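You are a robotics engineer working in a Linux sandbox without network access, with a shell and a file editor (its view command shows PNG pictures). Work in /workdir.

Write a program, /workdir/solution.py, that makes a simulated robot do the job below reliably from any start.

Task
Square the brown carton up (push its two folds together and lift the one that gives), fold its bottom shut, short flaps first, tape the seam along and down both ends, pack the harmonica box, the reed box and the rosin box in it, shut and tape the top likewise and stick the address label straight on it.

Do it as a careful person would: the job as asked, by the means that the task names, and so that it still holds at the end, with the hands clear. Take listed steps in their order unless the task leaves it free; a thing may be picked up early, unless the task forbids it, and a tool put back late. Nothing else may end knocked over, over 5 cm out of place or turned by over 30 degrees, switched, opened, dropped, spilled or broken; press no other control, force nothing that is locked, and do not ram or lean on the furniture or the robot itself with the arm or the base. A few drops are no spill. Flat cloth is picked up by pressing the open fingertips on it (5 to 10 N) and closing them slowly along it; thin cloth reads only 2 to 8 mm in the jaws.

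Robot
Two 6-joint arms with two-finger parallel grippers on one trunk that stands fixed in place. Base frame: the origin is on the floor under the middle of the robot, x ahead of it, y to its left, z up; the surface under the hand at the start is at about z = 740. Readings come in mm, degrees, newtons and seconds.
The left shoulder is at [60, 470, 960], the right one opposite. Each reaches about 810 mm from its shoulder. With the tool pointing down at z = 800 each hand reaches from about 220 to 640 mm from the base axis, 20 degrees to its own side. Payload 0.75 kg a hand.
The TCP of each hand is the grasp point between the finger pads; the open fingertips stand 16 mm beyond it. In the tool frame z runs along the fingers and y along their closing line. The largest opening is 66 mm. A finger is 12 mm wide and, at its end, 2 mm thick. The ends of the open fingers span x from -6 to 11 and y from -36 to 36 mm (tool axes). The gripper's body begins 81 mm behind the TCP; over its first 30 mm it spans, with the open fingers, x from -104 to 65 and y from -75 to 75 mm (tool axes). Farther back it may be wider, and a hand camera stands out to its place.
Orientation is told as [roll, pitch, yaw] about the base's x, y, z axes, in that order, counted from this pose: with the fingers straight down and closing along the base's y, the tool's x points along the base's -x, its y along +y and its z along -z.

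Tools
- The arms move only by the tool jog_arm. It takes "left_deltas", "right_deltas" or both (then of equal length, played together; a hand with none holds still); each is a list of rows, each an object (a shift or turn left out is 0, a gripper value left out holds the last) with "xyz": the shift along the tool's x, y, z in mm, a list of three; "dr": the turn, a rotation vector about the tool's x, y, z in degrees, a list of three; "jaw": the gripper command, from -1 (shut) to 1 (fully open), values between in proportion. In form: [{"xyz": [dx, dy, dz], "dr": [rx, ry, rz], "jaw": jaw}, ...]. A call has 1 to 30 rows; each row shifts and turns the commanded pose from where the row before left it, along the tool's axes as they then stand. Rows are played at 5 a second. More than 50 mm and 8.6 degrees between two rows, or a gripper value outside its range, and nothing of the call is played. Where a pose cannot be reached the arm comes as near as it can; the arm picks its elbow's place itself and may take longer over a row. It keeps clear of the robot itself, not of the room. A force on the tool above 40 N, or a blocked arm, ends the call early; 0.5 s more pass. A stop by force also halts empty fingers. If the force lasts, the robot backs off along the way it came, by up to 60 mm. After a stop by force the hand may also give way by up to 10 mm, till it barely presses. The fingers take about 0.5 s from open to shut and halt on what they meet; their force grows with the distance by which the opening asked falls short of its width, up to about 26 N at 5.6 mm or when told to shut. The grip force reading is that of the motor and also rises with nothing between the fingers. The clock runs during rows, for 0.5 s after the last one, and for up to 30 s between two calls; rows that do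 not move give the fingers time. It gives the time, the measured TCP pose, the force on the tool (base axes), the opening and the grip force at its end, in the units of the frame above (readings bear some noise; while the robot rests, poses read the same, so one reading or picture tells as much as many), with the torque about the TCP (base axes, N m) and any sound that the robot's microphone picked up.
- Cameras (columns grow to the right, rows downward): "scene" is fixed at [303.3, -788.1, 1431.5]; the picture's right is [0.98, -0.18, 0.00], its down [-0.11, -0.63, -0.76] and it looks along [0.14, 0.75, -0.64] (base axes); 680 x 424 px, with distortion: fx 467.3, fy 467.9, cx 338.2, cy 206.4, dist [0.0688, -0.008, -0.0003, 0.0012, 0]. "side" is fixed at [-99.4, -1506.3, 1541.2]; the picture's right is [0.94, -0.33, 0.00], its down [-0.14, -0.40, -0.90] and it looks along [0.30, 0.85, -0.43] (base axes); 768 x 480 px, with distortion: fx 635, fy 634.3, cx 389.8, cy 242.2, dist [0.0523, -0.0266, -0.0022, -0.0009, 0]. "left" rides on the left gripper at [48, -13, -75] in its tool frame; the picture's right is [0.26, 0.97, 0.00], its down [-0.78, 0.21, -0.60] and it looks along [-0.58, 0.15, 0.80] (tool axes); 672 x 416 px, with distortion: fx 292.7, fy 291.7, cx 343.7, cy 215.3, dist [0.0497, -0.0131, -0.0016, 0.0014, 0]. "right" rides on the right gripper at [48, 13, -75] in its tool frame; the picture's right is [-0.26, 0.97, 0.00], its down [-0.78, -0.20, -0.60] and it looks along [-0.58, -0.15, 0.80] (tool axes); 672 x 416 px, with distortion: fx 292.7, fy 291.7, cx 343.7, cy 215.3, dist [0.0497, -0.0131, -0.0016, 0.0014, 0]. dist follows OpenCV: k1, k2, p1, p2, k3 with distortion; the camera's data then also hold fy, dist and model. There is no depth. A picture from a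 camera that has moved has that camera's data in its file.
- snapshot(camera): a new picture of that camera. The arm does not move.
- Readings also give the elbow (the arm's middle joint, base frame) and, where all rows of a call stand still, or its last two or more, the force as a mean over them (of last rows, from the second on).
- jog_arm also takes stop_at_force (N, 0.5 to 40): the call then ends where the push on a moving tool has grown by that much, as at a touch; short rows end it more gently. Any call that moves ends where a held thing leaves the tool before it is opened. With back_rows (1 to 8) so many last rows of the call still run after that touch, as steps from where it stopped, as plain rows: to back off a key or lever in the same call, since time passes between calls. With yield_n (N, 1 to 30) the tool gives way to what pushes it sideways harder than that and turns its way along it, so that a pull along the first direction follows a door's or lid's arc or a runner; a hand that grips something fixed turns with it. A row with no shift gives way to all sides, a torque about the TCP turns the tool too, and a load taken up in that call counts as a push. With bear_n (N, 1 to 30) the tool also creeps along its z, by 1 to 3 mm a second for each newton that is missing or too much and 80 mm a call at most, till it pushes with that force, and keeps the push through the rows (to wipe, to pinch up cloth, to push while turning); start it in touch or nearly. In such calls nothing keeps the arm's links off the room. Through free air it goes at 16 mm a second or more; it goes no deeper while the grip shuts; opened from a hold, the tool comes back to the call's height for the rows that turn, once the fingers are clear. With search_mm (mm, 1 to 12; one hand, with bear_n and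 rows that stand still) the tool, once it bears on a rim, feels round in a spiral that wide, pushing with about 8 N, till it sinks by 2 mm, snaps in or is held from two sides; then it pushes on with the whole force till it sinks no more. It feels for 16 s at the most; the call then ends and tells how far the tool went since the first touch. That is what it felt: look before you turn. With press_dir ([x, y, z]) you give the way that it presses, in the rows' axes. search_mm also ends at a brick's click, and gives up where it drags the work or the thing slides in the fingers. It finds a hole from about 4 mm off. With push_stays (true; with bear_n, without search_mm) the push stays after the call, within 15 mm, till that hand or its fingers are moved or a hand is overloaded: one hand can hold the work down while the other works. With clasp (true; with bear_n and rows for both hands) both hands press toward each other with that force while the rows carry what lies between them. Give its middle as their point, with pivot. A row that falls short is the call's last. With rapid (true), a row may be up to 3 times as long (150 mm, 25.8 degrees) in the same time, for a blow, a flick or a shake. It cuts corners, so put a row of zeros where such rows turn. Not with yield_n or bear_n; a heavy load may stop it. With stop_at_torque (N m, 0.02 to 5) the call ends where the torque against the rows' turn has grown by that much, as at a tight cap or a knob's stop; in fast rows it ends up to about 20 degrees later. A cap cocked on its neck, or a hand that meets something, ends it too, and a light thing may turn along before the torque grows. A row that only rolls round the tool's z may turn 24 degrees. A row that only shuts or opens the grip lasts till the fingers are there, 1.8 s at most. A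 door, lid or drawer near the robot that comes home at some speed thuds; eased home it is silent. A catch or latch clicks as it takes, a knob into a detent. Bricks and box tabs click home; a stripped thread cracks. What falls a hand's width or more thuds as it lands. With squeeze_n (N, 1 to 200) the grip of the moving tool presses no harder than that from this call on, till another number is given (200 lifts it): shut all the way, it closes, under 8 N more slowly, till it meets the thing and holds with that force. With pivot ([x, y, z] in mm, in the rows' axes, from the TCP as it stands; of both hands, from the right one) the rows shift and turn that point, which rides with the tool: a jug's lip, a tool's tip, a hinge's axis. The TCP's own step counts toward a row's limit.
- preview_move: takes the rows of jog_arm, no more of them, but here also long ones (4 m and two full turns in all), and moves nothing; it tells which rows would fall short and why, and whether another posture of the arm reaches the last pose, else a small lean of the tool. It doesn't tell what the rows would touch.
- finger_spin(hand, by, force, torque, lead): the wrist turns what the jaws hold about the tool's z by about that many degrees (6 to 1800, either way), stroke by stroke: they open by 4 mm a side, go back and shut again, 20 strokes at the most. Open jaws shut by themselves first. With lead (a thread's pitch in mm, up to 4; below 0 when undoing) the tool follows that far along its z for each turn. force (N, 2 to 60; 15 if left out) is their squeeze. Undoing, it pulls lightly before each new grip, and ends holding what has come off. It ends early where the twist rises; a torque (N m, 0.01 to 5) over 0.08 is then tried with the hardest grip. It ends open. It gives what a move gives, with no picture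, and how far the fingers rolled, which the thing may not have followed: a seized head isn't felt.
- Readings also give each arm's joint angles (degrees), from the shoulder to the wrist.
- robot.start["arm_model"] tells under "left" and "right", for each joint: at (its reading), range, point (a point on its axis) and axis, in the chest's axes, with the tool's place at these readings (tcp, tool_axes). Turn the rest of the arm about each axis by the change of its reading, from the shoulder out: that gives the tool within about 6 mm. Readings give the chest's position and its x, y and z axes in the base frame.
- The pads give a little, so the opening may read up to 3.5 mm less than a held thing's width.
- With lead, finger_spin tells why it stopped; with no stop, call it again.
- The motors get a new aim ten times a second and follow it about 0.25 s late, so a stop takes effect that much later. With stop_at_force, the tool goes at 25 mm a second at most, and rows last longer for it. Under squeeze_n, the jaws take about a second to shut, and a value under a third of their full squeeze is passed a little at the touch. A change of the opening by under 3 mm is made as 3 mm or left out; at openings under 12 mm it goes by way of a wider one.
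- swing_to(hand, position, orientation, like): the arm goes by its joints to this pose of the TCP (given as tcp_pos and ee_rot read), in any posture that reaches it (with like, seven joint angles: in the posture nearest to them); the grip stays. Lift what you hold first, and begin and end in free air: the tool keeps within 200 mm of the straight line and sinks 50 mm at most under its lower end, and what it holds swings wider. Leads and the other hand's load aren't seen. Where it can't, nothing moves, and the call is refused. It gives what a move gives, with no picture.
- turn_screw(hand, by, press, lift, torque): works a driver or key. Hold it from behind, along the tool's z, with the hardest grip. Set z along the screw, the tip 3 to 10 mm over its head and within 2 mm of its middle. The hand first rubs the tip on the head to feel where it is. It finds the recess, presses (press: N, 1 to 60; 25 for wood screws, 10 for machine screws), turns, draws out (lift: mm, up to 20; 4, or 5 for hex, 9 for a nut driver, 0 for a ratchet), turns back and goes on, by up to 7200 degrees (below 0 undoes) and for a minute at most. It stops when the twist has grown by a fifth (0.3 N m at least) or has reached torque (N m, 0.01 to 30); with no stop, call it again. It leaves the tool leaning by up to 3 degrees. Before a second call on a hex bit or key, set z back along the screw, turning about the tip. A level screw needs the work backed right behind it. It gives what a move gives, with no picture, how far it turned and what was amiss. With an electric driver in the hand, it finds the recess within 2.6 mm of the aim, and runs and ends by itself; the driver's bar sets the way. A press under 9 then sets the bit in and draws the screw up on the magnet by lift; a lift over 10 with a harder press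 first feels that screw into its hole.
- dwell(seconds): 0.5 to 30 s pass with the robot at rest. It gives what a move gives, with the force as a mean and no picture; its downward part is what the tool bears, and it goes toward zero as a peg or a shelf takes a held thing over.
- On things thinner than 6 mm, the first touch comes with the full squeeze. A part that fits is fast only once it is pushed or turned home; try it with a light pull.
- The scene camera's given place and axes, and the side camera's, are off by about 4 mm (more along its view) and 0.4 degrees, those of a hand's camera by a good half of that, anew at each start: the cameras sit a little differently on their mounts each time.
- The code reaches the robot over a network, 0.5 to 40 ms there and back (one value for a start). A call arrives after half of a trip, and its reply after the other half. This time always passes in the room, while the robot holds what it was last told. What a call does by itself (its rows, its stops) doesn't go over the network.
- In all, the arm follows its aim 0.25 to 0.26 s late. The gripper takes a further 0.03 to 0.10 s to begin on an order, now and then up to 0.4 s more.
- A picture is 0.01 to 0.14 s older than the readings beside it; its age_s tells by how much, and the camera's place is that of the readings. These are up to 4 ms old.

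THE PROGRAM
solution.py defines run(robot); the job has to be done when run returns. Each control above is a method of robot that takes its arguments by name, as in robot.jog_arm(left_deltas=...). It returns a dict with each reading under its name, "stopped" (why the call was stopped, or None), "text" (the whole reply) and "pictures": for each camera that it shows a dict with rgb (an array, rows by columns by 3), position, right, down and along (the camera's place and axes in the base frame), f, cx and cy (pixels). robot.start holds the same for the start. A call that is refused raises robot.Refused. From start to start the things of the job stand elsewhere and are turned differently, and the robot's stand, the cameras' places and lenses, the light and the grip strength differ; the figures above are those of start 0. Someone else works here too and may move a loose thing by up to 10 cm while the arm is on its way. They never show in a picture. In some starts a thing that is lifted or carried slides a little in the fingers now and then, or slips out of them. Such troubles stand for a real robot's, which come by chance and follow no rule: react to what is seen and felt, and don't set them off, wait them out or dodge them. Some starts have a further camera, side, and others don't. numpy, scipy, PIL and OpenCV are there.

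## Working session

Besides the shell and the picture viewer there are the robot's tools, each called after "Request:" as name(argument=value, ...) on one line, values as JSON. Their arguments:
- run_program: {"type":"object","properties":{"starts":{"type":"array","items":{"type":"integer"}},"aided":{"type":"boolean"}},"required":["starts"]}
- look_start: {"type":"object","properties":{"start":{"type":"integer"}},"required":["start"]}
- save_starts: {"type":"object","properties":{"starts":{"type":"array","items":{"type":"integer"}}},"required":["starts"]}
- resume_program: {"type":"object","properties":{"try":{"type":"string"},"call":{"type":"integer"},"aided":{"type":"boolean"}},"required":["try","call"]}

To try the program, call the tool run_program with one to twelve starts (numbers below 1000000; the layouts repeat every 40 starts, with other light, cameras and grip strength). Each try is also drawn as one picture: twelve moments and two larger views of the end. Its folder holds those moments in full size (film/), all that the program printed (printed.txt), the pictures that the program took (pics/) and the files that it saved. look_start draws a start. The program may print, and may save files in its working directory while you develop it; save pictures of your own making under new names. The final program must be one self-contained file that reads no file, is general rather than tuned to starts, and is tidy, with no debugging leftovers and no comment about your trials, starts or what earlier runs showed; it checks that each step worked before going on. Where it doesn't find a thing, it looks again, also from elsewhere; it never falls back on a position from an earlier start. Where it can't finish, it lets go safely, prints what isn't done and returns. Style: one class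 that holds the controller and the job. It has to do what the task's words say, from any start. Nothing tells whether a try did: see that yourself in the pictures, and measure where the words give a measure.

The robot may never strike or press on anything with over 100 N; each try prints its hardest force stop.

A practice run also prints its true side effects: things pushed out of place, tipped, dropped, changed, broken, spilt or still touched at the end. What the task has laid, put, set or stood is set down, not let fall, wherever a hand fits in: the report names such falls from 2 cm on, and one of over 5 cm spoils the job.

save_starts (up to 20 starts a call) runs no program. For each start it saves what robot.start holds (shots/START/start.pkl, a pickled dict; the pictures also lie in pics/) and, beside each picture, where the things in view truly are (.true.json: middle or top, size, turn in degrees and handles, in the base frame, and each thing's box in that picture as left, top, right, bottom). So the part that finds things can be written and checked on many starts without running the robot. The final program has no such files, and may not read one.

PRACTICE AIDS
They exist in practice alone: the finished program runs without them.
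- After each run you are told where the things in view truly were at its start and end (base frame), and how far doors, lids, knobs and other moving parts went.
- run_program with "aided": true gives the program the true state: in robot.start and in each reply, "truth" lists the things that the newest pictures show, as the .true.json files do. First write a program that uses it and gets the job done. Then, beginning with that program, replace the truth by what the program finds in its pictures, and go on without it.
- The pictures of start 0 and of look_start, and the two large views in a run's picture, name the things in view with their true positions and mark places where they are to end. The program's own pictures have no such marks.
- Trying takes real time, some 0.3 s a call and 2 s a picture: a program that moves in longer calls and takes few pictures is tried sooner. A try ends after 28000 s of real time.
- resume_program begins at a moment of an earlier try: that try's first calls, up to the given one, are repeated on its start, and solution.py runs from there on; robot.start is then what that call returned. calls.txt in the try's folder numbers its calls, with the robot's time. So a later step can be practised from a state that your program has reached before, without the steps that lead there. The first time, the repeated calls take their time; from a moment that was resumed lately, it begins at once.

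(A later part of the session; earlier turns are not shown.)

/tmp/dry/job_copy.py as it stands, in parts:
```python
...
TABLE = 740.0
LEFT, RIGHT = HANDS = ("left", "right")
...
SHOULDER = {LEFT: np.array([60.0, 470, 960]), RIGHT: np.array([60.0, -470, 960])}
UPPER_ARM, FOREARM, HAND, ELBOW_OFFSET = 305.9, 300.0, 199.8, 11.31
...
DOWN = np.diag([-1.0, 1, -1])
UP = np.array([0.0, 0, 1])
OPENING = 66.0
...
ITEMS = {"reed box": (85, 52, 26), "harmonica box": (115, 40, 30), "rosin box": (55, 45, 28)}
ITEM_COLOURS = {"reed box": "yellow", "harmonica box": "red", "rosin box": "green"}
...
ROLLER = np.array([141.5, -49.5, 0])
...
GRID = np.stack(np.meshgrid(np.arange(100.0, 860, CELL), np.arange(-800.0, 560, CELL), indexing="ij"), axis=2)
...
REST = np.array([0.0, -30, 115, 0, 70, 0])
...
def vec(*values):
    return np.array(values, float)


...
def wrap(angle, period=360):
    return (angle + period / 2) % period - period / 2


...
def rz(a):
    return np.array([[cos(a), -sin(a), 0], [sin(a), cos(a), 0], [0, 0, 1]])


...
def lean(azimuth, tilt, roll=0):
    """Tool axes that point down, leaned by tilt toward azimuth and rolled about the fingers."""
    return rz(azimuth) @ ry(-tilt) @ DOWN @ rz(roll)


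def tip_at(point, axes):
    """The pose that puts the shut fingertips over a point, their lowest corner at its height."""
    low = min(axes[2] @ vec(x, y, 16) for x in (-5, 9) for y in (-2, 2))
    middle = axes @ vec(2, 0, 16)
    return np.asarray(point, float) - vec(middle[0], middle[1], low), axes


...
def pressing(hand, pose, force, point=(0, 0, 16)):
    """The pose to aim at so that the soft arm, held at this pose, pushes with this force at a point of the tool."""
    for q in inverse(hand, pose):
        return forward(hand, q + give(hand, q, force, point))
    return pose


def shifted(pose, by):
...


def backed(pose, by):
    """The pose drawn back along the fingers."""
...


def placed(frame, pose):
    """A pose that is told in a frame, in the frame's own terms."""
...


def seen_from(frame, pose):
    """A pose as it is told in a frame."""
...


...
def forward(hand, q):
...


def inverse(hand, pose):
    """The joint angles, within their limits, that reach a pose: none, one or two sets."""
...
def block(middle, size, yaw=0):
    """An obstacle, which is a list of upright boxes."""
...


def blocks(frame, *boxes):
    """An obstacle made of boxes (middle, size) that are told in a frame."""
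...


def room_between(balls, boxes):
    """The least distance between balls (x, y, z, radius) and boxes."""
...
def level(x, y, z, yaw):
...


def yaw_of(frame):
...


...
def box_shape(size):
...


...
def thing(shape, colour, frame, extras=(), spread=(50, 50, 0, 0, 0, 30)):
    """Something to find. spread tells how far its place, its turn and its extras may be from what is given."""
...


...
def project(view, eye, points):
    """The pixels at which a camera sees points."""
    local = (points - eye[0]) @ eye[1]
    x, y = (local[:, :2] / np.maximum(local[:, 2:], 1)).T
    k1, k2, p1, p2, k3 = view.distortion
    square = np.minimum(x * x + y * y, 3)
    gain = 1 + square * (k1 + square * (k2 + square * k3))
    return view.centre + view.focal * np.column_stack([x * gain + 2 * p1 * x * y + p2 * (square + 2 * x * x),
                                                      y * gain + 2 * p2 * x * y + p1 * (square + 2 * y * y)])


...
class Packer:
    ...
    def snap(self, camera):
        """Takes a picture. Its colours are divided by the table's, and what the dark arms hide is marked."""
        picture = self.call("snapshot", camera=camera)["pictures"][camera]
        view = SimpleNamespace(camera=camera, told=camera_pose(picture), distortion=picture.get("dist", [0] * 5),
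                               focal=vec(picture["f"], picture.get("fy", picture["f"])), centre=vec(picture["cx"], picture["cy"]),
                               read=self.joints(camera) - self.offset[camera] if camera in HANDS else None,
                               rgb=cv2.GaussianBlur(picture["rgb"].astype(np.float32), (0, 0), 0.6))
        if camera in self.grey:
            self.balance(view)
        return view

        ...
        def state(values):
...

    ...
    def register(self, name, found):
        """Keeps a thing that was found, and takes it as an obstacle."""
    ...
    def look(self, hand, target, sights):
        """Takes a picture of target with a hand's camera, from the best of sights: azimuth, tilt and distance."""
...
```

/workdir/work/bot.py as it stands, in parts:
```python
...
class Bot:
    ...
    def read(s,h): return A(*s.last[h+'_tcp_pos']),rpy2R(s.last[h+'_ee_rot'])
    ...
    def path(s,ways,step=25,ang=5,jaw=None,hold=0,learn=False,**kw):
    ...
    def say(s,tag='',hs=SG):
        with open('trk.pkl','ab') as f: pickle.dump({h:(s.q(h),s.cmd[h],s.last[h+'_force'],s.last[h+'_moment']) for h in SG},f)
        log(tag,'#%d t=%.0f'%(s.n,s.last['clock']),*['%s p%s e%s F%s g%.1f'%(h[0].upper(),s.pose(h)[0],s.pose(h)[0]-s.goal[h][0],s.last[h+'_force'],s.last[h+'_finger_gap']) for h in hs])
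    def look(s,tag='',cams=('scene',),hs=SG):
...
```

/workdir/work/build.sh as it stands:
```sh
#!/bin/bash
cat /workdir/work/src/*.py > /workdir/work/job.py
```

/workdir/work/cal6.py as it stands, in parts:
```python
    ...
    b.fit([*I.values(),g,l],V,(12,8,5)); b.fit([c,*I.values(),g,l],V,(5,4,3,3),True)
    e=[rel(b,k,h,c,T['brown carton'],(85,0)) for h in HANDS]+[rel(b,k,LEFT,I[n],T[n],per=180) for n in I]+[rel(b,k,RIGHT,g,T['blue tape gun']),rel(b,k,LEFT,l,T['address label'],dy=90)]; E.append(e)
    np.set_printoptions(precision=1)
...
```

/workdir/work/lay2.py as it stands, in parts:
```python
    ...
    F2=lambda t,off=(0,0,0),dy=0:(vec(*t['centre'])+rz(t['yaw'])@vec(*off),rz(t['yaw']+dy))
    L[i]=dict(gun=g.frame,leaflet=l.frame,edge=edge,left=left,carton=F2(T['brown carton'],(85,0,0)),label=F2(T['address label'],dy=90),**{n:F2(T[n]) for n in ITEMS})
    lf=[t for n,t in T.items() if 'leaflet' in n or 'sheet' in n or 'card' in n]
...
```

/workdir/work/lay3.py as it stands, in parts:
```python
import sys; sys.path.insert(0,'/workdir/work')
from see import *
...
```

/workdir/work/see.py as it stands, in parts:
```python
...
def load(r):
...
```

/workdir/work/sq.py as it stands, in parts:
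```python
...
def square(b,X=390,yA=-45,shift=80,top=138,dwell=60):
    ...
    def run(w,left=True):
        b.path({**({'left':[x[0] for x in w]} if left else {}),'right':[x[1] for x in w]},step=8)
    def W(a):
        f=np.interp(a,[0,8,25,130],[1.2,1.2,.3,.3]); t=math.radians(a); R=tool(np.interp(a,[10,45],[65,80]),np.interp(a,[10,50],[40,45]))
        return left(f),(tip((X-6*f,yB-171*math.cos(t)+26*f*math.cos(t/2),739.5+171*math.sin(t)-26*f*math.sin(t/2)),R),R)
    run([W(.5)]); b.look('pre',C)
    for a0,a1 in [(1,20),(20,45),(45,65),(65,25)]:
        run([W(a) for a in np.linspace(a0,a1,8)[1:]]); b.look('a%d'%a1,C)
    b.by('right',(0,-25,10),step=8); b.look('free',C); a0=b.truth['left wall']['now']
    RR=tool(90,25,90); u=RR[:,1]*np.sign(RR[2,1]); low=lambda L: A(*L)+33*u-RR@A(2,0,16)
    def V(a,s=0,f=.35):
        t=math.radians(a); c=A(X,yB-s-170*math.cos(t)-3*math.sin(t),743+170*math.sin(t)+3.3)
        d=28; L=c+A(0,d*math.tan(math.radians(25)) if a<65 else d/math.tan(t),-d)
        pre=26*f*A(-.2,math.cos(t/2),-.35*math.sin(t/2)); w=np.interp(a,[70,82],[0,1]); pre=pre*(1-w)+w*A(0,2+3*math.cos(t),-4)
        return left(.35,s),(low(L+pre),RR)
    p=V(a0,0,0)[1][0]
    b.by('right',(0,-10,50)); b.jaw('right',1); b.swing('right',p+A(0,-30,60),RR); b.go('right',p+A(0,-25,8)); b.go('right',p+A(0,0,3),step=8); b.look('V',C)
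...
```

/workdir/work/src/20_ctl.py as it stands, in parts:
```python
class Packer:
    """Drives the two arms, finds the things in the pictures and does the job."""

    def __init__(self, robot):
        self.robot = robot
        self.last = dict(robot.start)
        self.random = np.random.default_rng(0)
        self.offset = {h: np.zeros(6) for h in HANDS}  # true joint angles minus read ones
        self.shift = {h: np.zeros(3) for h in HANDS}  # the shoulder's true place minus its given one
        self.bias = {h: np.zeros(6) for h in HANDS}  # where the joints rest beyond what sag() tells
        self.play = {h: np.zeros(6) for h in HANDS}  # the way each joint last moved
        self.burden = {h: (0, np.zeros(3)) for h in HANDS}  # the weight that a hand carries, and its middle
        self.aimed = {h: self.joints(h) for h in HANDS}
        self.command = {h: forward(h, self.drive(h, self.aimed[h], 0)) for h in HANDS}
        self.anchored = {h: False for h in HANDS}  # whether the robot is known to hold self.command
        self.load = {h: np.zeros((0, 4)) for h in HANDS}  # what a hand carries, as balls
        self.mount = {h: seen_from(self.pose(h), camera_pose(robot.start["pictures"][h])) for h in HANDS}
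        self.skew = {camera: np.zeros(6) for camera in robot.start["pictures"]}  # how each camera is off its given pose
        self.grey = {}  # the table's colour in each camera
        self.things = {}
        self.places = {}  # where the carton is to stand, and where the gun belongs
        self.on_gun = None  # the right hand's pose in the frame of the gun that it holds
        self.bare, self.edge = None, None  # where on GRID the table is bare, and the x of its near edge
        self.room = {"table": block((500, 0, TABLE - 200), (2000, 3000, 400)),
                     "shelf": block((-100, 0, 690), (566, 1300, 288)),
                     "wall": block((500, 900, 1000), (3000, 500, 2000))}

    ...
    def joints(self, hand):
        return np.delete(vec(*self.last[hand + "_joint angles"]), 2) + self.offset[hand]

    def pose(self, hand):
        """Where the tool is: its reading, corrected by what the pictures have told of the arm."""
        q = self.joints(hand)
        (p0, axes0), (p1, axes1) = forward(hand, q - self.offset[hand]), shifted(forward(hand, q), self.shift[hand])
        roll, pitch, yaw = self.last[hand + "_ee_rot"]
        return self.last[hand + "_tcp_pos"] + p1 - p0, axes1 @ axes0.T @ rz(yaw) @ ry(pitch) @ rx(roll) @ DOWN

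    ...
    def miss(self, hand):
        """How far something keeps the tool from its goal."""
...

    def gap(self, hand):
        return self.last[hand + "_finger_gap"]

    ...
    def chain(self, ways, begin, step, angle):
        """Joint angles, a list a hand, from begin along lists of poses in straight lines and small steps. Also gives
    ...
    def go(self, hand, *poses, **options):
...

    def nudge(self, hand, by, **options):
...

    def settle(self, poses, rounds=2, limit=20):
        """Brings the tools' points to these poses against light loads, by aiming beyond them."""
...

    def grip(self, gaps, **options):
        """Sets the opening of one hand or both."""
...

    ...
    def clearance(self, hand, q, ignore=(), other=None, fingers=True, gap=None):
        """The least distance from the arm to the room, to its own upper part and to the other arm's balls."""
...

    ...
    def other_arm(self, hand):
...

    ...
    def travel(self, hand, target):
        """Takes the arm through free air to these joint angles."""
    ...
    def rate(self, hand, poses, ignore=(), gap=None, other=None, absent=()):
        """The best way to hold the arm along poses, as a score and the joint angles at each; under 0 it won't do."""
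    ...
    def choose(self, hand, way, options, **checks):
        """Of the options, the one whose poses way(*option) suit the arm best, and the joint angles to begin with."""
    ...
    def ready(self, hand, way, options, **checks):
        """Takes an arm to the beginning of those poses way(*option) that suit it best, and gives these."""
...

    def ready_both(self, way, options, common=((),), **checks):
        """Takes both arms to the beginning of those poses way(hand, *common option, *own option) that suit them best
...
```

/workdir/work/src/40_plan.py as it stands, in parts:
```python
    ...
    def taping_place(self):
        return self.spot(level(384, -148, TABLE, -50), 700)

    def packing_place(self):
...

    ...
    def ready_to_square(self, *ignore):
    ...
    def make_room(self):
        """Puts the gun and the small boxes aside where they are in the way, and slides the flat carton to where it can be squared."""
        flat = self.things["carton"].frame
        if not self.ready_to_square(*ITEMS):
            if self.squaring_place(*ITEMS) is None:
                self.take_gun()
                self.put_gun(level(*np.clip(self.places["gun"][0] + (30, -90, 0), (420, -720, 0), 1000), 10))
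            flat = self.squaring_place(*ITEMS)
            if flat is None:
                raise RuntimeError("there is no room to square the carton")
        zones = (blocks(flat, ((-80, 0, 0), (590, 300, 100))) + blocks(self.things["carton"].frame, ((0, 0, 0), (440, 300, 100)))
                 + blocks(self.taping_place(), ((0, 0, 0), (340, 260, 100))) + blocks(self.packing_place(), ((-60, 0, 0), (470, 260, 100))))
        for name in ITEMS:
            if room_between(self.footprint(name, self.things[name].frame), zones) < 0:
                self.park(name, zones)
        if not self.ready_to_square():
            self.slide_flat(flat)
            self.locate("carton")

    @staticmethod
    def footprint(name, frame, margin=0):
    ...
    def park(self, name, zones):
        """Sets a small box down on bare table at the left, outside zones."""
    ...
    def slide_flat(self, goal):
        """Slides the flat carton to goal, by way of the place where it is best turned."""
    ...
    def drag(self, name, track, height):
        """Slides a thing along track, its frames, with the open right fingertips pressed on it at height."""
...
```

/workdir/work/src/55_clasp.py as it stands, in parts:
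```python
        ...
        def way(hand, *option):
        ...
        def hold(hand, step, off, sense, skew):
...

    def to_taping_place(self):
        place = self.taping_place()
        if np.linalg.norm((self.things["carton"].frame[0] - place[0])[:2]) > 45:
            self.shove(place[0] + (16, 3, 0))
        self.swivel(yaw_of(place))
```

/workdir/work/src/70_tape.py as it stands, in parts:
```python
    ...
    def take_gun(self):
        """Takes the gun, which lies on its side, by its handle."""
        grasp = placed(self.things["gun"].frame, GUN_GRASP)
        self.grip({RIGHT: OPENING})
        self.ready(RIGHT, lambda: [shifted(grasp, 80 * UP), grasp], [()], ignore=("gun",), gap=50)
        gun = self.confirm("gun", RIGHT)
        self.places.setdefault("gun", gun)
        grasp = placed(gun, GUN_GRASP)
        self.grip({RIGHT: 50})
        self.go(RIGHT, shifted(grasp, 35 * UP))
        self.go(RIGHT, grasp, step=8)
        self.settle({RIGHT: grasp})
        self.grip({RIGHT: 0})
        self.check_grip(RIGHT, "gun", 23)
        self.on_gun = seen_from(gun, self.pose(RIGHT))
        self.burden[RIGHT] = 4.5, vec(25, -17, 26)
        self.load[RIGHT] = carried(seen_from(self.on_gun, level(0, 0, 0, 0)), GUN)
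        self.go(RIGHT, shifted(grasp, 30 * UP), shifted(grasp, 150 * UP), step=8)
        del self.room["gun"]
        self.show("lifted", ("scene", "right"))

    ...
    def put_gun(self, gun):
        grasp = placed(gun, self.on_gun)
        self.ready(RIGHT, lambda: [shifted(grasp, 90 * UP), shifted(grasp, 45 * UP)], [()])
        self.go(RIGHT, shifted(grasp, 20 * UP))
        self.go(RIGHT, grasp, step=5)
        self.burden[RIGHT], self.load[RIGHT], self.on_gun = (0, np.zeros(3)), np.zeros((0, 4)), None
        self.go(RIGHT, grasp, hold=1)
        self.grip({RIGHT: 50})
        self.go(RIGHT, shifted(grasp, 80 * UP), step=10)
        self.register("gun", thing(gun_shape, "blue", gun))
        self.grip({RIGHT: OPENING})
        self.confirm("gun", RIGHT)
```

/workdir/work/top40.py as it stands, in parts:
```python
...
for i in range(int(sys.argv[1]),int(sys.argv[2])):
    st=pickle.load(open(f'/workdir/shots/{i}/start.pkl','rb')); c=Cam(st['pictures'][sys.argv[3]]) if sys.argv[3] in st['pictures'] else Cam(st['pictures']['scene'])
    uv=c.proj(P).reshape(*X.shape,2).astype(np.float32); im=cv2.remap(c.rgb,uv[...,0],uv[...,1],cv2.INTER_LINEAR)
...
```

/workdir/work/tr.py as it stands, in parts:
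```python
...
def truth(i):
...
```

```bash
cd /workdir && cat > work/src/80_label.py <<'EOF'

    # ---- The label

    def label_way(self, tilt, roll):
        """The left hand's poses for pinching the label's free end and peeling it off its feeder."""
        tool = lean(0, tilt, roll)
        return [placed(self.things["label"].frame, (vec(x, 0, z) - tool @ vec(2, 0, 16), tool))
                for x, z in ((-80, 25), (-70, 0), (-46, 0), (-46, 30), (-70, 100))]

    def clear_feeder(self):
        """Slides the shut carton along its seam till the left hand has room in front of the feeder."""
        carton = self.things["carton"]
        start = carton.frame
        for by in range(0, 140, 10):
            carton.frame = placed(start, level(by, 0, 0, 0))
            self.register("carton", carton)
            if max(self.rate(LEFT, self.label_way(55, roll), ("label",), 22, absent=("label",))[0] for roll in (90, -90)) > 3 + 0.1 * by:
                break
        goal, carton.frame = carton.frame, start
        self.register("carton", carton)
        if by:
            self.drag("carton", [start, goal], 2)
            self.locate("carton")

    def take_label(self):
        self.clear_feeder()
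        self.grip({LEFT: OPENING})
        self.locate("label", hands=(LEFT,))
        self.grip({LEFT: 22})
        poses = self.ready(LEFT, self.label_way, itertools.product((65, 55), (90, -90)), ignore=("label",))
        self.confirm("label")
        self.go(LEFT, poses[1], step=8)
        self.settle({LEFT: poses[1]})
        self.nudge(LEFT, poses[2][0] - poses[1][0], step=6)
        self.show("at label", ("left",))
        self.grip({LEFT: 0})
        self.show("pinched", ("left",))
        self.go(LEFT, *poses[3:], step=6)
        self.holds[LEFT], self.load[LEFT] = "label", vec((2, 0, 50, 40), (2, 0, 90, 40))
        self.show("peeled", ("left", "scene"))

    def stick_label(self):
        """Lays the label lengthwise on a long flap, holds it there while the left hand lets go, and rubs it down."""
        top = self.things["carton"].frame

        def lay(side, roll, height, back=0):
            tool = lean(0, 60, roll)
            return placed(top, (vec(-46 - back, 43 * side, height) - tool @ vec(2, 0, 16), tool))

        def rub(azimuth, roll, x, y=0, height=0, force=0):
            return pressing(RIGHT, placed(top, tip_at((x, 43 * side + y, 2 + height), lean(azimuth, 35, roll))), -force * UP)

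        load, self.load[LEFT] = self.load[LEFT], np.zeros((0, 4))
        (side, roll), q = self.choose(LEFT, lambda *o: [lay(*o, 115), lay(*o, 10), lay(*o, 8, 40)],
                                      itertools.product((1, -1), (90, -90)), ignore=("carton",))
        self.load[LEFT] = load
        self.travel(LEFT, q)
        self.confirm("carton")
        self.go(LEFT, lay(side, roll, 90))
        self.settle({LEFT: lay(side, roll, 90)})
        self.show("over", ("left", "scene"))
        self.nudge(LEFT, -78 * UP, step=5)
        self.holds[LEFT], self.load[LEFT] = None, np.zeros((0, 4))
        self.grip({RIGHT: 0})
        strokes = [(25, 0), (-48, 0), (-48, 27), (48, 27), (48, -27), (-48, -27), (-48, -13), (38, -13), (38, 13), (-38, 13)]
        option, q = self.choose(RIGHT, lambda *o: [rub(*o, 25, 0, 50), rub(*o, 25)], itertools.product((90, 135, 180), (0, 90, -90, 180)),
                                ignore=("carton",))
        self.travel(RIGHT, q)
        self.go(RIGHT, rub(*option, 25), rub(*option, 25, 0, 0, 6), step=6)
        self.show("pressed", ("left", "scene"))
        self.grip({LEFT: 10})
        self.go(LEFT, lay(side, roll, 8), lay(side, roll, 8, 40), step=4)
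        self.go(LEFT, lay(side, roll, 130, 90))
        self.done.add("stick the label on")
        self.show("let go", ("left", "scene"))
        self.go(RIGHT, *[rub(*option, x, y, 0, 5) for x, y in strokes], step=8)
        self.go(RIGHT, rub(*option, *strokes[-1], 60))
        self.show("rubbed", ("left", "scene"))
        self.locate("carton")
EOF
cat > work/src/90_job.py <<'EOF'

    # ---- The job

    def next_step(self):
        """What is to be done next as the things were last seen: its name, a method and its arguments. None when all is done."""
        carton = self.things["carton"]
        if carton.shape is flat_shape and (self.in_the_way() or not self.ready_to_square()):
            return "make room to square the carton", self.make_room
        if carton.shape is flat_shape or carton.shape is tube_shape and carton.extras[0] < 80:
            return "square the carton", self.square_up
        if carton.shape is tube_shape:
            return "stand the carton up", self.stand_up
        end = "top" if carton.shape is upright_shape else "bottom"
        near, right, far, left = carton.extras
        for name in ITEMS:
            if end == "top" and f"pack the {name}" not in self.done:
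                return f"pack the {name}", self.pack, name
        if f"tape the {end}" not in self.done:
            if min(right, left) < 80 and max(near, far) < 25:
                return f"fold the short {end} flaps", self.fold_short
            for name, side, angle in (("far", 1, far), ("near", -1, near)):
                if angle < 20:
                    return f"fold the {name} {end} flap", self.fold_long, side
            if not self.at_taping_place():
                return f"place the carton to tape its {end}", self.to_taping_place
            return f"tape the {end}", self.tape
        if end == "bottom":
            return "turn the carton over", self.turn_over
        if "stick the label on" not in self.done:
            return ("stick the label on", self.stick_label) if self.holds[LEFT] else ("take the label", self.take_label)
        return None

    def work(self):
        """Takes step after step, and tries a step that has failed anew after a fresh look."""
        tried = []
        self.survey()
        for name, method, *arguments in iter(self.next_step, None):
            if tried.count(name) == 4:
                raise RuntimeError(f"it didn't manage to {name}")
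            tried.append(name)
            self.stage(name)
            try:
                method(*arguments)
                self.done.add(name)
            except RuntimeError as trouble:
                print(f"Couldn't {name}: {trouble}.")
                self.note("TROUBLE", trouble)
                self.let_go()
                self.locate("carton")
        for hand in HANDS:
            self.travel(hand, REST)

    def let_go(self):
        """Takes the hands off the work, and puts back the gun or the box that they hold."""
        for hand in HANDS:
            if not self.holds[hand] and self.gap(hand) < 40:
                self.grip({hand: self.gap(hand) + 16}, squeeze_n=200)
            pose = self.pose(hand)
            for away in (shifted(backed(pose, 40), 30 * UP), shifted(pose, 40 * UP), backed(pose, 30)):
                if self.chain({hand: [away]}, self.aimed, 8, 5):
                    self.go(hand, away, step=8)
                    break
        if self.holds[RIGHT]:
            self.put_gun(self.places["gun"])


def run(robot):
    Packer(robot).work()
EOF
python3 - <<'EOF'
import re
def sub(f,a,b,n=1):
    p='/workdir/work/src/'+f; s=open(p).read(); assert a in s,(f,a); open(p,'w').write(s.replace(a,b) if n==0 else s.replace(a,b,n))
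sub('20_ctl.py','''        self.on_gun = None  # the right''','''        self.done = set()  # the steps that have been taken
        self.holds = {h: None for h in HANDS}  # the name of what a hand carries
        self.on_gun = None  # the right''')
sub('70_tape.py','''        self.on_gun = seen_from(gun, self.pose(RIGHT))
''','''        self.holds[RIGHT], self.on_gun = "gun", seen_from(gun, self.pose(RIGHT))
''')
sub('70_tape.py','''self.load[RIGHT], self.on_gun = (0, np.zeros(3)), np.zeros((0, 4)), None''','''self.load[RIGHT], self.holds[RIGHT] = (0, np.zeros(3)), np.zeros((0, 4)), None''')
sub('55_clasp.py','''    def to_taping_place(self):
''','''    def at_taping_place(self):
        frame, place = self.things["carton"].frame, self.taping_place()
        return np.linalg.norm((frame[0] - place[0])[:2]) < 50 and abs(wrap(yaw_of(frame) - yaw_of(place))) < 9

    def to_taping_place(self):
''')
sub('40_plan.py','''        zones = (blocks(flat, ((-80, 0, 0), (590, 300, 100))) + blocks(self.things["carton"].frame, ((0, 0, 0), (440, 300, 100)))
                 + blocks(self.taping_place(), ((0, 0, 0), (340, 260, 100))) + blocks(self.packing_place(), ((-60, 0, 0), (470, 260, 100))))
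        for name in ITEMS:
            if room_between(self.footprint(name, self.things[name].frame), zones) < 0:
                self.park(name, zones)
        if not self.ready_to_square():
            self.slide_flat(flat)
            self.locate("carton")
''','''        for name in self.in_the_way(flat):
            self.park(name, self.zones(flat))
        if not self.ready_to_square():
            self.slide_flat(flat)
            self.locate("carton")

    def zones(self, flat):
        """The parts of the table that the work needs, if the carton is squared where flat puts it."""
        return (blocks(flat, ((-80, 0, 0), (590, 300, 100))) + blocks(self.things["carton"].frame, ((0, 0, 0), (440, 300, 100)))
                + blocks(self.taping_place(), ((0, 0, 0), (340, 260, 100))) + blocks(self.packing_place(), ((-60, 0, 0), (470, 260, 100))))

    def in_the_way(self, flat):
        zones = self.zones(flat)
        return [name for name in ITEMS if room_between(self.footprint(name, self.things[name].frame), zones) < 0]
''')
sub('90_job.py','self.in_the_way()','self.in_the_way(carton.frame)')
EOF
cp work/dev.py work/dev_v1.py
cat > work/dev.py <<'EOF'
import sys,os,pickle,time,traceback,glob
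sys.path.insert(0,'/workdir/work')
os.system('cat %s/*.py > job_copy.py'%os.environ.get('SRC','/workdir/work/src')); sys.path.insert(0,os.getcwd())
from job_copy import *
import job_copy
np.set_printoptions(suppress=True,linewidth=200,precision=1)
LOG=open('log.txt','w')
def log(*a): print(*a,file=LOG,flush=True)
def fr(p): return '(%.0f,%.0f,%.0f)'%(*p[0][:2],yaw_of(p)) if p else 'NONE'
TN={'gun':'blue tape gun','label':'address label','carton':'brown carton'}
def true_frame(T,name,like):
    """true frame and extras of a thing, given the truth and the thing as believed"""
    t=T.get(TN.get(name,name))
    if not t: return None
    c=vec(*t['centre']); near=lambda yaw,per:yaw_of(like.frame)+wrap(yaw-yaw_of(like.frame),per); z=like.frame[0][2]
    if name=='gun': return level(*c[:2],z,t['yaw']),()
    if name=='label': return level(*c[:2],z,near(t['yaw']+90,180)),()
    if name in ITEMS: return level(*c[:2],z,near(t['yaw'],180)),()
    now=lambda k:T.get(k,{}).get('now',np.nan)
    if like.shape is flat_shape: return level(*(c+rz(t['yaw'])@vec(85,0,0))[:2],z,t['yaw']),()
    if like.shape is tube_shape: return level(*c[:2],z,t['yaw']),(np.nanmax([now('left wall'),now('right wall'),-1]),)
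    yaw=near(t['yaw'],180); ax=rz(yaw); s=1 if (like.frame[0]-c)@ax[:,1]>0 else -1
    end='top' if like.shape is upright_shape else 'bottom'
    ab=('front','back')[::s]; lw=T.get('left wall') or T.get('left %s flap'%end); rw=T.get('right wall') or T.get('right %s flap'%end)
    lr=('left','right')
    if lw and (vec(*lw['centre'])-c)@ax[:,0]>0 or rw and (vec(*rw['centre'])-c)@ax[:,0]<0: lr=lr[::-1]
    return level(*(c+s*86.7*ax[:,1])[:2],z,yaw),tuple(now('%s %s flap'%(k,end)) for k in (ab[0],lr[1],ab[1],lr[0]))
class Dev(Packer):
    fix=True   # replace bad perception by the truth
    stop_at=None; quiet=False
    def __init__(s,robot,state=None):
        s.n=0; s.truth={}; s.k=0; s.ncase=0
        if state:
            super().__init__(FakeRobot(1)); s.robot=robot
            if not state.startswith('/'):
                r,n=state.split('/'); state=glob.glob(f'/workdir/runs/{r}*/{n}.pkl')[0]
            s.__dict__.update(pickle.load(open(state,'rb'))); s.resumed=True
        else: super().__init__(robot); s.resumed=False
    def survey(s):
        if s.resumed: return
        t0=time.time(); super().survey(); log('SURVEY t=%.0f'%s.last['clock'],'edge',s.edge,'off',s.offset['left'],s.offset['right'],'real %.0f'%(time.time()-t0))
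        for n,t in s.things.items(): s.compare('survey',n,t)
    def compare(s,tag,name,t):
        tf=true_frame(s.truth,name,t)
        if not tf: log('   ',tag,name,fr(t.frame),t.extras,'a%.2f'%t.agreement,'no truth'); return False
        e=vec(*(t.frame[0]-tf[0][0])[:2],wrap(yaw_of(t.frame)-yaw_of(tf[0]))); ee=t.extras-vec(*tf[1]); tr=s.truth[TN.get(name,name)]
        bad=np.abs(e).max()>7 or len(ee) and np.nanmax(np.abs(np.append(ee,0)))>9
        log('   ',tag,name,t.shape.__name__[:6] if name=='carton' else '',fr(tf[0]),vec(*tf[1]) if len(ee) else '','err',e,ee.round() if len(ee) else '','a%.2f'%t.agreement,'tilt',tr['tilt'],'BAD' if bad else '')
        if bad and s.fix: t.frame=tf[0]; t.extras=np.where(np.isnan(vec(*tf[1])),t.extras,vec(*tf[1]))
        return bad
    def save(s,name):
        d={k:v for k,v in s.__dict__.items() if k not in('robot','debug')}; d['last']={k:v for k,v in s.last.items() if k not in('pictures','truth')}
        import copy
        d['things']={n:SimpleNamespace(**{**vars(t),'shape':None if n in ITEMS else t.shape}) for n,t in s.things.items()}
        pickle.dump(d,open(name+'.pkl','wb'))
    def stage(s,name):
        for n in ITEMS:
            if s.things[n].shape is None: s.things[n].shape=box_shape(ITEMS[n])
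        s.k+=1; s.save('s%d'%s.k); log('== s%d #%d t=%.0f %s %s'%(s.k,s.n,s.last['clock'],time.strftime('%H:%M'),name))
        if s.stop_at and s.stop_at in name: raise SystemExit
    def call(s,name,**k):
        s.n+=1; r=super().call(name,**k)
        if r.get('stopped'): log('  STOP #%d'%s.n,r['stopped'][:160])
        for ln in r.get('text','').splitlines():
            if 'heard' in ln.lower() and 'rip' not in ln: log('  SOUND #%d'%s.n,ln[:200])
        if name=='snapshot': s.truth.update({t['name'].replace('brown carton ',''):t for t in r.get('truth',[])})
        return r
    def snap(s,camera):
        v=super().snap(camera); v.n=s.n; return v
    def identify(s,guesses,views,*a,**k):
        s.ncase+=1
        case=dict(guesses=[{**vars(g),'shape':g.shape.__name__} for g in guesses],views=[{k:v for k,v in vars(v).items() if k in('camera','told','distortion','focal','centre','read','n')} for v in views],
                  cal={k:getattr(s,k) for k in('offset','shift','skew','grey')},truth=s.truth,name=s.seeking)
        pickle.dump(case,open('case%03d.pkl'%s.ncase,'wb'))
        r=super().identify(guesses,views,*a,**k); tag='case%d/%d'%(s.ncase,len(views))
        if r is None:
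            log('   ',tag,s.seeking,'NOT FOUND')
            if s.fix:
                g=guesses[0]; r=thing(g.shape,g.colour,g.frame,g.extras); s.compare('guess',s.seeking,r)
        else: s.compare(tag,s.seeking,r)
        return r
    def locate(s,name,*a,**k): s.seeking=name; s.truth={}; return super().locate(name,*a,**k)
    def confirm(s,name,*a,**k): s.seeking=name; s.truth={}; return super().confirm(name,*a,**k)
    def note(s,*a): log('  ',*a)
    def say(s,tag='',hs=HANDS):
        log(tag,'#%d'%s.n,*['%s p%s e%s F%s g%.1f'%(h[0].upper(),s.pose(h)[0].round().astype(int),s.miss(h).round().astype(int),np.round(s.last[h+'_force']).astype(int),s.gap(h)) for h in hs])
    def show(s,tag='',cams=('scene',),hs=HANDS):
        s.truth={}
        for c in cams: s.call('snapshot',camera=c if c in s.skew else 'scene')
        s.say(tag,hs); T=s.truth; c=T.get('brown carton',{})
        log('     carton',c.get('centre'),c.get('yaw'),c.get('tilt'),' '.join('%s=%d'%(''.join(w[0] for w in k.split()),t['now']) for k,t in sorted(T.items()) if 'now' in t and t['now'] and k!='back wall'),
            *[(k[:5],t['centre'],t['yaw'],t['tilt']) for k,t in T.items() if k.endswith(s.holds[LEFT] or '#') or k.endswith(s.holds[RIGHT] or '#')])
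    def roller(s,top):
        p,R=s.pose(RIGHT); r=p+R@((ROLLER-s.on_gun[0])@s.on_gun[1]); log('     roller',(r-top[0])@top[1],[ (k,t) for k,t in s.truth.items() if 'tape' in k and 'gun' not in k])
    def go_on(s):
        try: s.work(); log('FINISHED t=%.0f'%s.last['clock'])
        except SystemExit: log('STOPPED')
        except Exception: log('FAILED',traceback.format_exc()[-900:])
        s.show('end',('scene','side'))
class FakeRobot:
    Refused=KeyError
    def __init__(s,i=1): s.start=pickle.load(open(f'/workdir/shots/{i}/start.pkl','rb'))
def why(b,hand,poses,ignore=('carton',),other=None,gap=None,absent=()):
    out=[]
    if not all(inverse(hand,p) for p in poses): return 'unreach %s'%[(i,round(np.linalg.norm(p[0]-HAND*p[1][:,2]-SHOULDER[hand]))) for i,p in enumerate(poses) if not inverse(hand,p)]
    for first in inverse(hand,poses[0]):
        f=b.chain({hand:poses[1:]},{hand:first},60,15)
        if not f: out.append('jump'); continue
        P=np.array(f[0][hand]); names=list(b.room)
        cl={n:min(b.clearance(hand,q,[m for m in names if m!=n],None,False,gap) for q in P) for n in names if n not in ignore}
        cl['self']=min(b.clearance(hand,q,names,None,False,gap) for q in P)-.01
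        if other is not None: cl['other']=min(b.clearance(hand,q,names,other,False,gap) for q in P)
        n=min(cl,key=cl.get)
        out.append('q4 %d..%d q5 %d..%d q6 %d..%d q3>%d q2<%d %s %d first %d'%(P[:,3].min(),P[:,3].max(),P[:,4].min(),P[:,4].max(),P[:,5].min(),P[:,5].max(),P[:,2].min(),P[:,1].max(),n,cl[n],b.clearance(hand,first,absent,other,True,gap)))
    return out
def _choose(s,hand,way,options,**k):
    options=list(options)
    try: return Packer.choose(s,hand,way,options,**k)
    except RuntimeError:
        for o in sorted(options,key=lambda o:-s.rate(hand,way(*o),**k)[0])[:4]: s.note('WHY',hand,o,why(s,hand,way(*o),**{'ignore':(),'other':s.other_arm(hand),**k}))
        raise
def _both(s,way,options,common=((),),**k):
    try: return Packer.ready_both(s,way,options,common,**k)
    except RuntimeError:
        for hand in HANDS:
            for o in sorted([(*c,*o) for c in common for o in options[hand]],key=lambda o:-s.rate(hand,way(hand,*o),**k)[0])[:3]: s.note('WHY',hand,o,why(s,hand,way(hand,*o),**k))
        raise
Dev.choose=_choose; Dev.ready_both=_both
class Dry(Dev):
    def call(s,name,**k):
        for h in HANDS:
            rows=k.get(h+'_deltas') or [{}]
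            if 'jaw' in rows[-1]: s.last[h+'_finger_gap']=(rows[-1]['jaw']+1)*33
            q=s.aimed[h]-s.offset[h]; p,R=forward(h,q); s.last[h+'_joint angles']=np.insert(q,2,0); s.last[h+'_tcp_pos']=p
            s.last[h+'_ee_rot']=Rotation.from_matrix(R@DOWN.T).as_euler('xyz',degrees=True)
        s.last['clock']+=k.get('seconds',.5)+.2*max(len(k.get(h+'_deltas',[])) for h in HANDS); s.n+=1
        return {'stopped':None}
    def swing(s,hand,target): s.aimed[hand]=target; return Packer.swing(s,hand,target)
    def note(s,*a):
        s.notes.append(' '.join(str(x) for x in a))
        if a[0]=='TROUBLE': raise Exception(a[1])
    def stage(s,name): s.notes.append('== '+name); s.at=name
    def show(s,*a,**k): pass
    def roller(s,*a): pass
    def snap(s,c): return None
    def survey(s): pass
    def check_grip(s,*a): pass
    def touch_table(s,*a): pass
    def identify(s,guesses,views,*a,**k): return guesses[0]
EOF
cat > work/dry.py <<'EOF'
import sys,os; os.makedirs('/tmp/dry%d'%os.getpid(),exist_ok=True); os.chdir('/tmp/dry%d'%os.getpid()); sys.path.insert(0,'/workdir/work')
from dev import *
L=pickle.load(open('/workdir/work/layouts.pkl','rb'))
def setup(i,cls=Dry):
    b=cls(FakeRobot(i)); b.notes=[]; l=L[i]; f='/workdir/work/surv_%d.pkl'%i
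    if os.path.exists(f):
        d=pickle.load(open(f,'rb')); l={**l,**d['frames']}; b.edge=d['edge']; b.room['clutter']=d['room']['clutter']
    else:
        b.edge=min(l['edge'],295)-3; b.room['clutter']=block((b.edge+440+200,-280,880),(400,480,280))
    b.bare=((GRID[...,0]>b.edge)&(GRID[...,1]<max(l['left'],385))).astype(np.uint8)
    b.register('carton',thing(flat_shape,'brown',level(*l['carton'][0][:2],TABLE,yaw_of(l['carton']))))
    b.register('gun',thing(gun_shape,'blue',l['gun'])); b.register('label',thing(label_shape,'white',l['label']))
    for n in ITEMS: b.register(n,thing(box_shape(ITEMS[n]),ITEM_COLOURS[n],l[n]))
    for h in HANDS: b.aimed[h]=REST.copy()
    b.call('x')
    return b
if __name__=='__main__':
  for i in eval(sys.argv[1]):
    t0=time.time(); b=setup(i)
    try: b.work(); r='OK'
    except Exception as e: r='FAIL at %s: %s'%(b.at,e)+('' if type(e) is Exception else traceback.format_exc()[-600:])
    sc=[int(n.split('score ')[1].split('.')[0]) for n in b.notes if 'score ' in n]
    print(i,r,'t=%.0f calls %d cpu %.0f'%(b.last['clock'],b.n,time.time()-t0),'min score',min(sc or [0]),flush=True)
    if len(sys.argv)>2: print('\n'.join(b.notes))
    elif r!='OK': print('\n'.join('     '+n[:230] for n in b.notes[-7:] if 'WHY' in n))
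EOF
python3 work/dry.py "[1]" v 2>&1 | cut -c1-200
```

```text
Couldn't fold the short bottom flaps: the two hands have no room or reach for the next move.
1 FAIL at fold the short bottom flaps: the two hands have no room or reach for the next move t=247 calls 83 cpu 3 min score 10
== make room to square the carton
reed box [ 0.  0. -1.] score 32
harmonica box [ 0.2  0.  -1. ] score 25
right chooses (90,) score 32
left chooses (-68.40468955103232, 35, 470, -90) score 32
right chooses (22.665621198583295, 35, 470, 0) score 31
== square the carton
left chooses (90,) score 11
right chooses () score 10
right chooses (90,) score 29
left chooses (-69.09616092918806, 48, 470, 90) score 30
right chooses (19.216912415838394, 35, 470, 45) score 32
== stand the carton up
left chooses (-70, 40, 0) score 15
left chooses (-62.33324270771564, 48, 470, -90) score 32
right chooses (29.82261425246773, 48, 470, 45) score 33
== fold the short bottom flaps
WHY left (180,) ['q4 -24..-2 q5 34..89 q6 -165..-143 q3>20 q2<61 shelf 81 first 24', 'jump']
WHY left (0,) unreach [(11, 608)]
WHY right (180,) ['q4 8..39 q5 68..111 q6 63..77 q3>52 q2<34 clutter 28 first 24']
WHY right (0,) ['q4 8..39 q5 68..111 q6 -116..-101 q3>52 q2<34 clutter 64 first 24']
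TROUBLE the two hands have no room or reach for the next move
```

```bash
cd /workdir && sed -i 's/self.spot(level(384, -148, TABLE, -50), 700)/self.spot(level(378, -135, TABLE, -50), 684)/' work/src/40_plan.py && python3 work/dry.py "[1]" v 2>&1 | cut -c1-200 | tail -n +16
```

```text
left chooses (-62.27269389234362, 48, 470, -90) score 32
right chooses (31.49128375337981, 48, 470, 45) score 33
== fold the short bottom flaps
both choose (180,) (180,) score 10
left chooses (-77.27269389234363, 48, 470, 90) score 32
right chooses (31.49128375337981, 35, 470, 90) score 31
== fold the far bottom flap
left chooses (85, 0) score 25
left chooses (-77.27269389234363, 48, 470, 90) score 30
right chooses (31.49128375337981, 35, 470, 90) score 35
== fold the near bottom flap
left chooses (75, 0) score 25
left chooses (-47.27269389234362, 48, 470, -90) score 30
right chooses (31.49128375337981, 35, 470, 90) score 35
== tape the bottom
both choose (35, 0) (25, 0) score 25
right chooses () score 13
taping score 13.875129979596903
left chooses (-45, 60, 180) score 29
right chooses () score 17
left chooses (-47.27269389234362, 48, 470, -45) score 31
right chooses (31.49128375337981, 35, 470, 90) score 30
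== turn the carton over
both choose (30, 0) (30, 180) score 29
left chooses (-77.27269389234363, 48, 470, 45) score 32
right chooses (31.49128375337981, 35, 470, 90) score 32
both choose (-1, 0) (-1, 0) score 15
left chooses (-76.89864869403823, 35, 470, 90) score 29
right chooses (42.094757077012105, 48, 470, 90) score 29
== pack the reed box
reed box [-0.2  0.  -1. ] score 9
== pack the harmonica box
harmonica box [-0.2  0.  -1. ] score 13
== pack the rosin box
rosin box [-0.4  0.  -0.9] score 11
== fold the short top flaps
both choose (180,) (180,) score 20
left chooses (-46.89864869403823, 35, 470, -90) score 33
right chooses (42.094757077012105, 35, 470, 90) score 32
== fold the far top flap
left chooses (75, 0) score 25
left chooses (-76.89864869403823, 35, 470, 90) score 29
right chooses (42.094757077012105, 35, 470, 90) score 35
== fold the near top flap
left chooses (75, 0) score 25
left chooses (-46.89864869403823, 35, 470, -90) score 29
right chooses (42.094757077012105, 35, 470, 90) score 35
== place the carton to tape its top
both choose () () score 14
left chooses (-60.97772985884085, 48, 470, 90) score 30
right chooses (30.341042278858858, 48, 470, 90) score 29
both choose (30, 0) (30, 0) score 16
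left chooses (-45.97772985884085, 48, 470, -45) score 32
right chooses (60.34104227885886, 35, 470, -45) score 31
== tape the top
both choose (35, 0) (25, 0) score 22
right chooses () score 13
taping score 13.541641511455254
left chooses (-45, 50, 0) score 20
right chooses () score 17
left chooses (-75.97772985884086, 48, 470, 0) score 32
right chooses (45.34104227885886, 48, 470, 45) score 31
== take the label
left chooses (-56.00908690157022, 48, 470, 0) score 33
left chooses (55, 90) score 17
== stick the label on
left chooses (-1, 90) score 16
right chooses (135, 90) score 32
left chooses (-45.97772985884085, 48, 470, 90) score 31
right chooses (45.34104227885886, 35, 470, 90) score 32
```

```bash
cd /workdir && export OMP_NUM_THREADS=1 OPENBLAS_NUM_THREADS=1; (python3 work/dry.py "range(0,20)" > /tmp/d1.txt 2>&1 & python3 work/dry.py "range(20,40)" > /tmp/d2.txt 2>&1; wait); cat /tmp/d1.txt /tmp/d2.txt | grep -v "^Couldn" | cut -c1-220
```

```text
0 OK t=1170 calls 397 cpu 10 min score 7
1 OK t=1139 calls 382 cpu 8 min score 9
2 OK t=1169 calls 392 cpu 12 min score 8
3 OK t=1188 calls 399 cpu 8 min score 6
4 FAIL at make room to square the carton: the left hand finds no way to move the reed box t=0 calls 1 cpu 0 min score 0

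5 OK t=1184 calls 404 cpu 8 min score 7
6 FAIL at make room to square the carton: the right hand has no room or reach for the next move t=2 calls 2 cpu 2 min score -38
     WHY right () ['q4 102..130 q5 34..46 q6 -2..33 q3>157 q2<24 shelf -35 first -3', 'jump']
7 OK t=1164 calls 392 cpu 7 min score 8
8 FAIL at fold the short bottom flaps: the two hands have no room or reach for the next move t=249 calls 83 cpu 3 min score 10
     WHY left (0,) ['q4 -14..-1 q5 30..81 q6 7..20 q3>36 q2<53 shelf 81 first 24', 'jump']
     WHY left (180,) ['q4 -14..-1 q5 29..79 q6 -172..-158 q3>39 q2<52 shelf 81 first 24', 'jump']
     WHY right (0,) unreach [(0, 626), (1, 610), (2, 605)]
     WHY right (180,) unreach [(0, 626), (1, 610), (2, 605)]
9 FAIL at turn the carton over: the right arm finds no free way t=535 calls 181 cpu 6 min score 9
     WHY left (-1, 0) ['jump', 'q4 -67..-47 q5 -71..-49 q6 -154..40 q3>106 q2<41 table 15 first 26']
     WHY left (-1, -18) ['jump', 'q4 -69..-49 q5 -72..-51 q6 -134..61 q3>104 q2<42 table 12 first 26']
     WHY left (1, -18) ['q4 110..129 q5 51..72 q6 -150..60 q3>104 q2<42 table 12 first 26', 'jump']
     WHY right (1, -18) ['q4 74..93 q5 76..90 q6 -145..62 q3>115 q2<43 table 12 first 26', 'jump']
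     WHY right (-1, 0) ['jump', 'q4 -102..-81 q5 -89..-74 q6 -154..44 q3>117 q2<42 table 15 first 26']
     WHY right (-1, -18) ['jump', 'q4 -105..-86 q5 -90..-76 q6 -135..63 q3>115 q2<43 table 12 first 26']
10 FAIL at make room to square the carton: the right hand has no room or reach for the next move t=2 calls 2 cpu 1 min score -8
     WHY right () ['q4 102..129 q5 32..42 q6 3..36 q3>151 q2<24 shelf -4 first 20', 'jump']
11 FAIL at stick the label on: the left hand has no room or reach for the next move t=1096 calls 367 cpu 7 min score -1
     WHY left (1, 90) ['q4 -70..-16 q5 8..28 q6 -70..-15 q3>38 q2<62 shelf 81 first 81', 'q4 109..163 q5 -28..-8 q6 109..164 q3>38 q2<62 shelf 81 first 81']
     WHY left (1, -90) ['q4 -70..-16 q5 8..27 q6 108..164 q3>38 q2<61 label 79 first 81', 'q4 109..163 q5 -27..-8 q6 -71..-15 q3>38 q2<61 label 79 first 81']
     WHY left (-1, 90) unreach [(0, 609), (1, 599)]
     WHY left (-1, -90) unreach [(0, 607)]
12 FAIL at fold the short bottom flaps: the two hands have no room or reach for the next move t=279 calls 97 cpu 2 min score 14
     WHY left (0,) ['q4 -17..-1 q5 31..82 q6 9..25 q3>34 q2<54 shelf 81 first 24', 'jump']
     WHY left (180,) ['q4 -18..-1 q5 30..80 q6 -170..-153 q3>38 q2<53 shelf 81 first 24', 'jump']
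     WHY right (0,) unreach [(0, 609)]
     WHY right (180,) unreach [(0, 609)]
13 OK t=1189 calls 399 cpu 8 min score 8
14 FAIL at tape the bottom: the right hand has no room or reach for the next move t=408 calls 143 cpu 6 min score -17
     WHY right () ['q4 90..114 q5 36..41 q6 10..41 q3>146 q2<25 shelf -13 first 12', 'q4 -89..-65 q5 -41..-36 q6 -169..-138 q3>146 q2<25 shelf -13 first 12']
15 FAIL at make room to square the carton: the left hand finds no way to move the reed box t=0 calls 1 cpu 0 min score 0

16 FAIL at fold the short bottom flaps: the two hands have no room or reach for the next move t=266 calls 95 cpu 2 min score 7
     WHY left (0,) ['q4 -16..-1 q5 30..81 q6 8..22 q3>37 q2<53 shelf 81 first 24', 'jump']
     WHY left (180,) ['q4 -16..-1 q5 30..79 q6 -171..-156 q3>40 q2<52 shelf 81 first 24', 'jump']
     WHY right (0,) unreach [(0, 618)]
     WHY right (180,) unreach [(0, 618)]
17 OK t=1172 calls 396 cpu 8 min score 8
18 OK t=1170 calls 399 cpu 9 min score 8
19 FAIL at make room to square the carton: there is no room for the rosin box t=23 calls 14 cpu 2 min score 35

20 FAIL at stand the carton up: the left hand has no room or reach for the next move t=217 calls 70 cpu 5 min score -1000
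     WHY left (-55, 50, 0) unreach [(1, 623)]
     WHY left (-55, 50, 180) unreach [(1, 623), (10, 509)]
     WHY left (-70, 40, 0) unreach [(0, 607), (1, 634)]
     WHY left (-70, 40, 180) unreach [(0, 607), (1, 634), (10, 528)]
21 FAIL at make room to square the carton: the left hand finds no way to move the harmonica box t=56 calls 31 cpu 2 min score 13

22 FAIL at square the carton: a pose is out of reach t=189 calls 87 cpu 4 min score 9

23 FAIL at make room to square the carton: the left hand finds no way to move the rosin box t=44 calls 27 cpu 1 min score 32

24 OK t=1148 calls 384 cpu 7 min score 9
25 FAIL at pack the harmonica box: the left hand finds no way to move the harmonica box t=658 calls 220 cpu 9 min score 8

26 FAIL at pack the harmonica box: the left hand finds no way to move the harmonica box t=661 calls 217 cpu 5 min score 5

27 OK t=1148 calls 386 cpu 7 min score 5
28 FAIL at make room to square the carton: the right hand has no room or reach for the next move t=2 calls 2 cpu 1 min score -2
     WHY right () ['q4 88..113 q5 38..42 q6 7..38 q3>149 q2<25 shelf -31 first -3', 'q4 -91..-66 q5 -42..-38 q6 -172..-141 q3>149 q2<25 shelf -31 first -3']
29 FAIL at take the label: the left hand has no room or reach for the next move t=1089 calls 369 cpu 7 min score -1000
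     WHY left (65, 90) unreach [(0, 603), (1, 605), (2, 608), (3, 606), (4, 605)]
     WHY left (65, -90) unreach [(0, 599), (1, 601), (2, 604), (3, 602)]
     WHY left (55, 90) unreach [(0, 604), (1, 605), (2, 608), (3, 608), (4, 610)]
     WHY left (55, -90) unreach [(0, 600), (1, 601), (2, 604), (3, 604), (4, 606)]
30 FAIL at make room to square the carton: the right hand has no room or reach for the next move t=2 calls 2 cpu 1 min score -9
     WHY right () ['q4 132..153 q5 24..42 q6 1..26 q3>152 q2<24 shelf -5 first 19', 'jump']
31 FAIL at place the carton to tape its top: the two hands have no room or reach for the next move t=863 calls 290 cpu 6 min score 8
     WHY left () ['q4 125..137 q5 58..71 q6 -171..-157 q3>102 q2<47 label -4 first 26', 'q4 -54..-42 q5 -71..-58 q6 8..22 q3>102 q2<47 label -4 first 26']
     WHY right () ['q4 77..99 q5 75..82 q6 -168..-156 q3>113 q2<44 table 21 first 26', 'q4 -102..-80 q5 -82..-75 q6 11..23 q3>113 q2<44 table 21 first 26']
32 OK t=1164 calls 393 cpu 7 min score 6
33 FAIL at turn the carton over: the right arm finds no free way t=563 calls 192 cpu 8 min score 9
     WHY left (-1, 0) ['jump', 'q4 -67..-47 q5 -71..-49 q6 -154..40 q3>106 q2<41 table 15 first 26']
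     WHY left (-1, -18) ['jump', 'q4 -69..-49 q5 -72..-51 q6 -134..61 q3>104 q2<42 table 12 first 26']
     WHY left (1, -18) ['q4 110..129 q5 51..72 q6 -150..60 q3>104 q2<42 table 12 first 26', 'jump']
     WHY right (1, -18) ['q4 74..93 q5 76..90 q6 -145..62 q3>115 q2<43 table 12 first 26', 'jump']
     WHY right (-1, 0) ['jump', 'q4 -102..-81 q5 -89..-74 q6 -154..44 q3>117 q2<42 table 15 first 24']
     WHY right (-1, -18) ['jump', 'q4 -105..-86 q5 -90..-76 q6 -135..63 q3>115 q2<43 table 12 first 26']
34 FAIL at make room to square the carton: the right hand has no room or reach for the next move t=2 calls 2 cpu 2 min score -35
     WHY right () ['q4 81..104 q5 42..44 q6 4..36 q3>151 q2<24 shelf -32 first -3', 'jump']
35 OK t=1188 calls 400 cpu 9 min score 5
36 OK t=1174 calls 393 cpu 13 min score 7
37 OK t=1130 calls 377 cpu 8 min score 9
38 OK t=1173 calls 396 cpu 8 min score 8
39 FAIL at make room to square the carton: the left hand finds no way to move the reed box t=28 calls 17 cpu 3 min score 8
```

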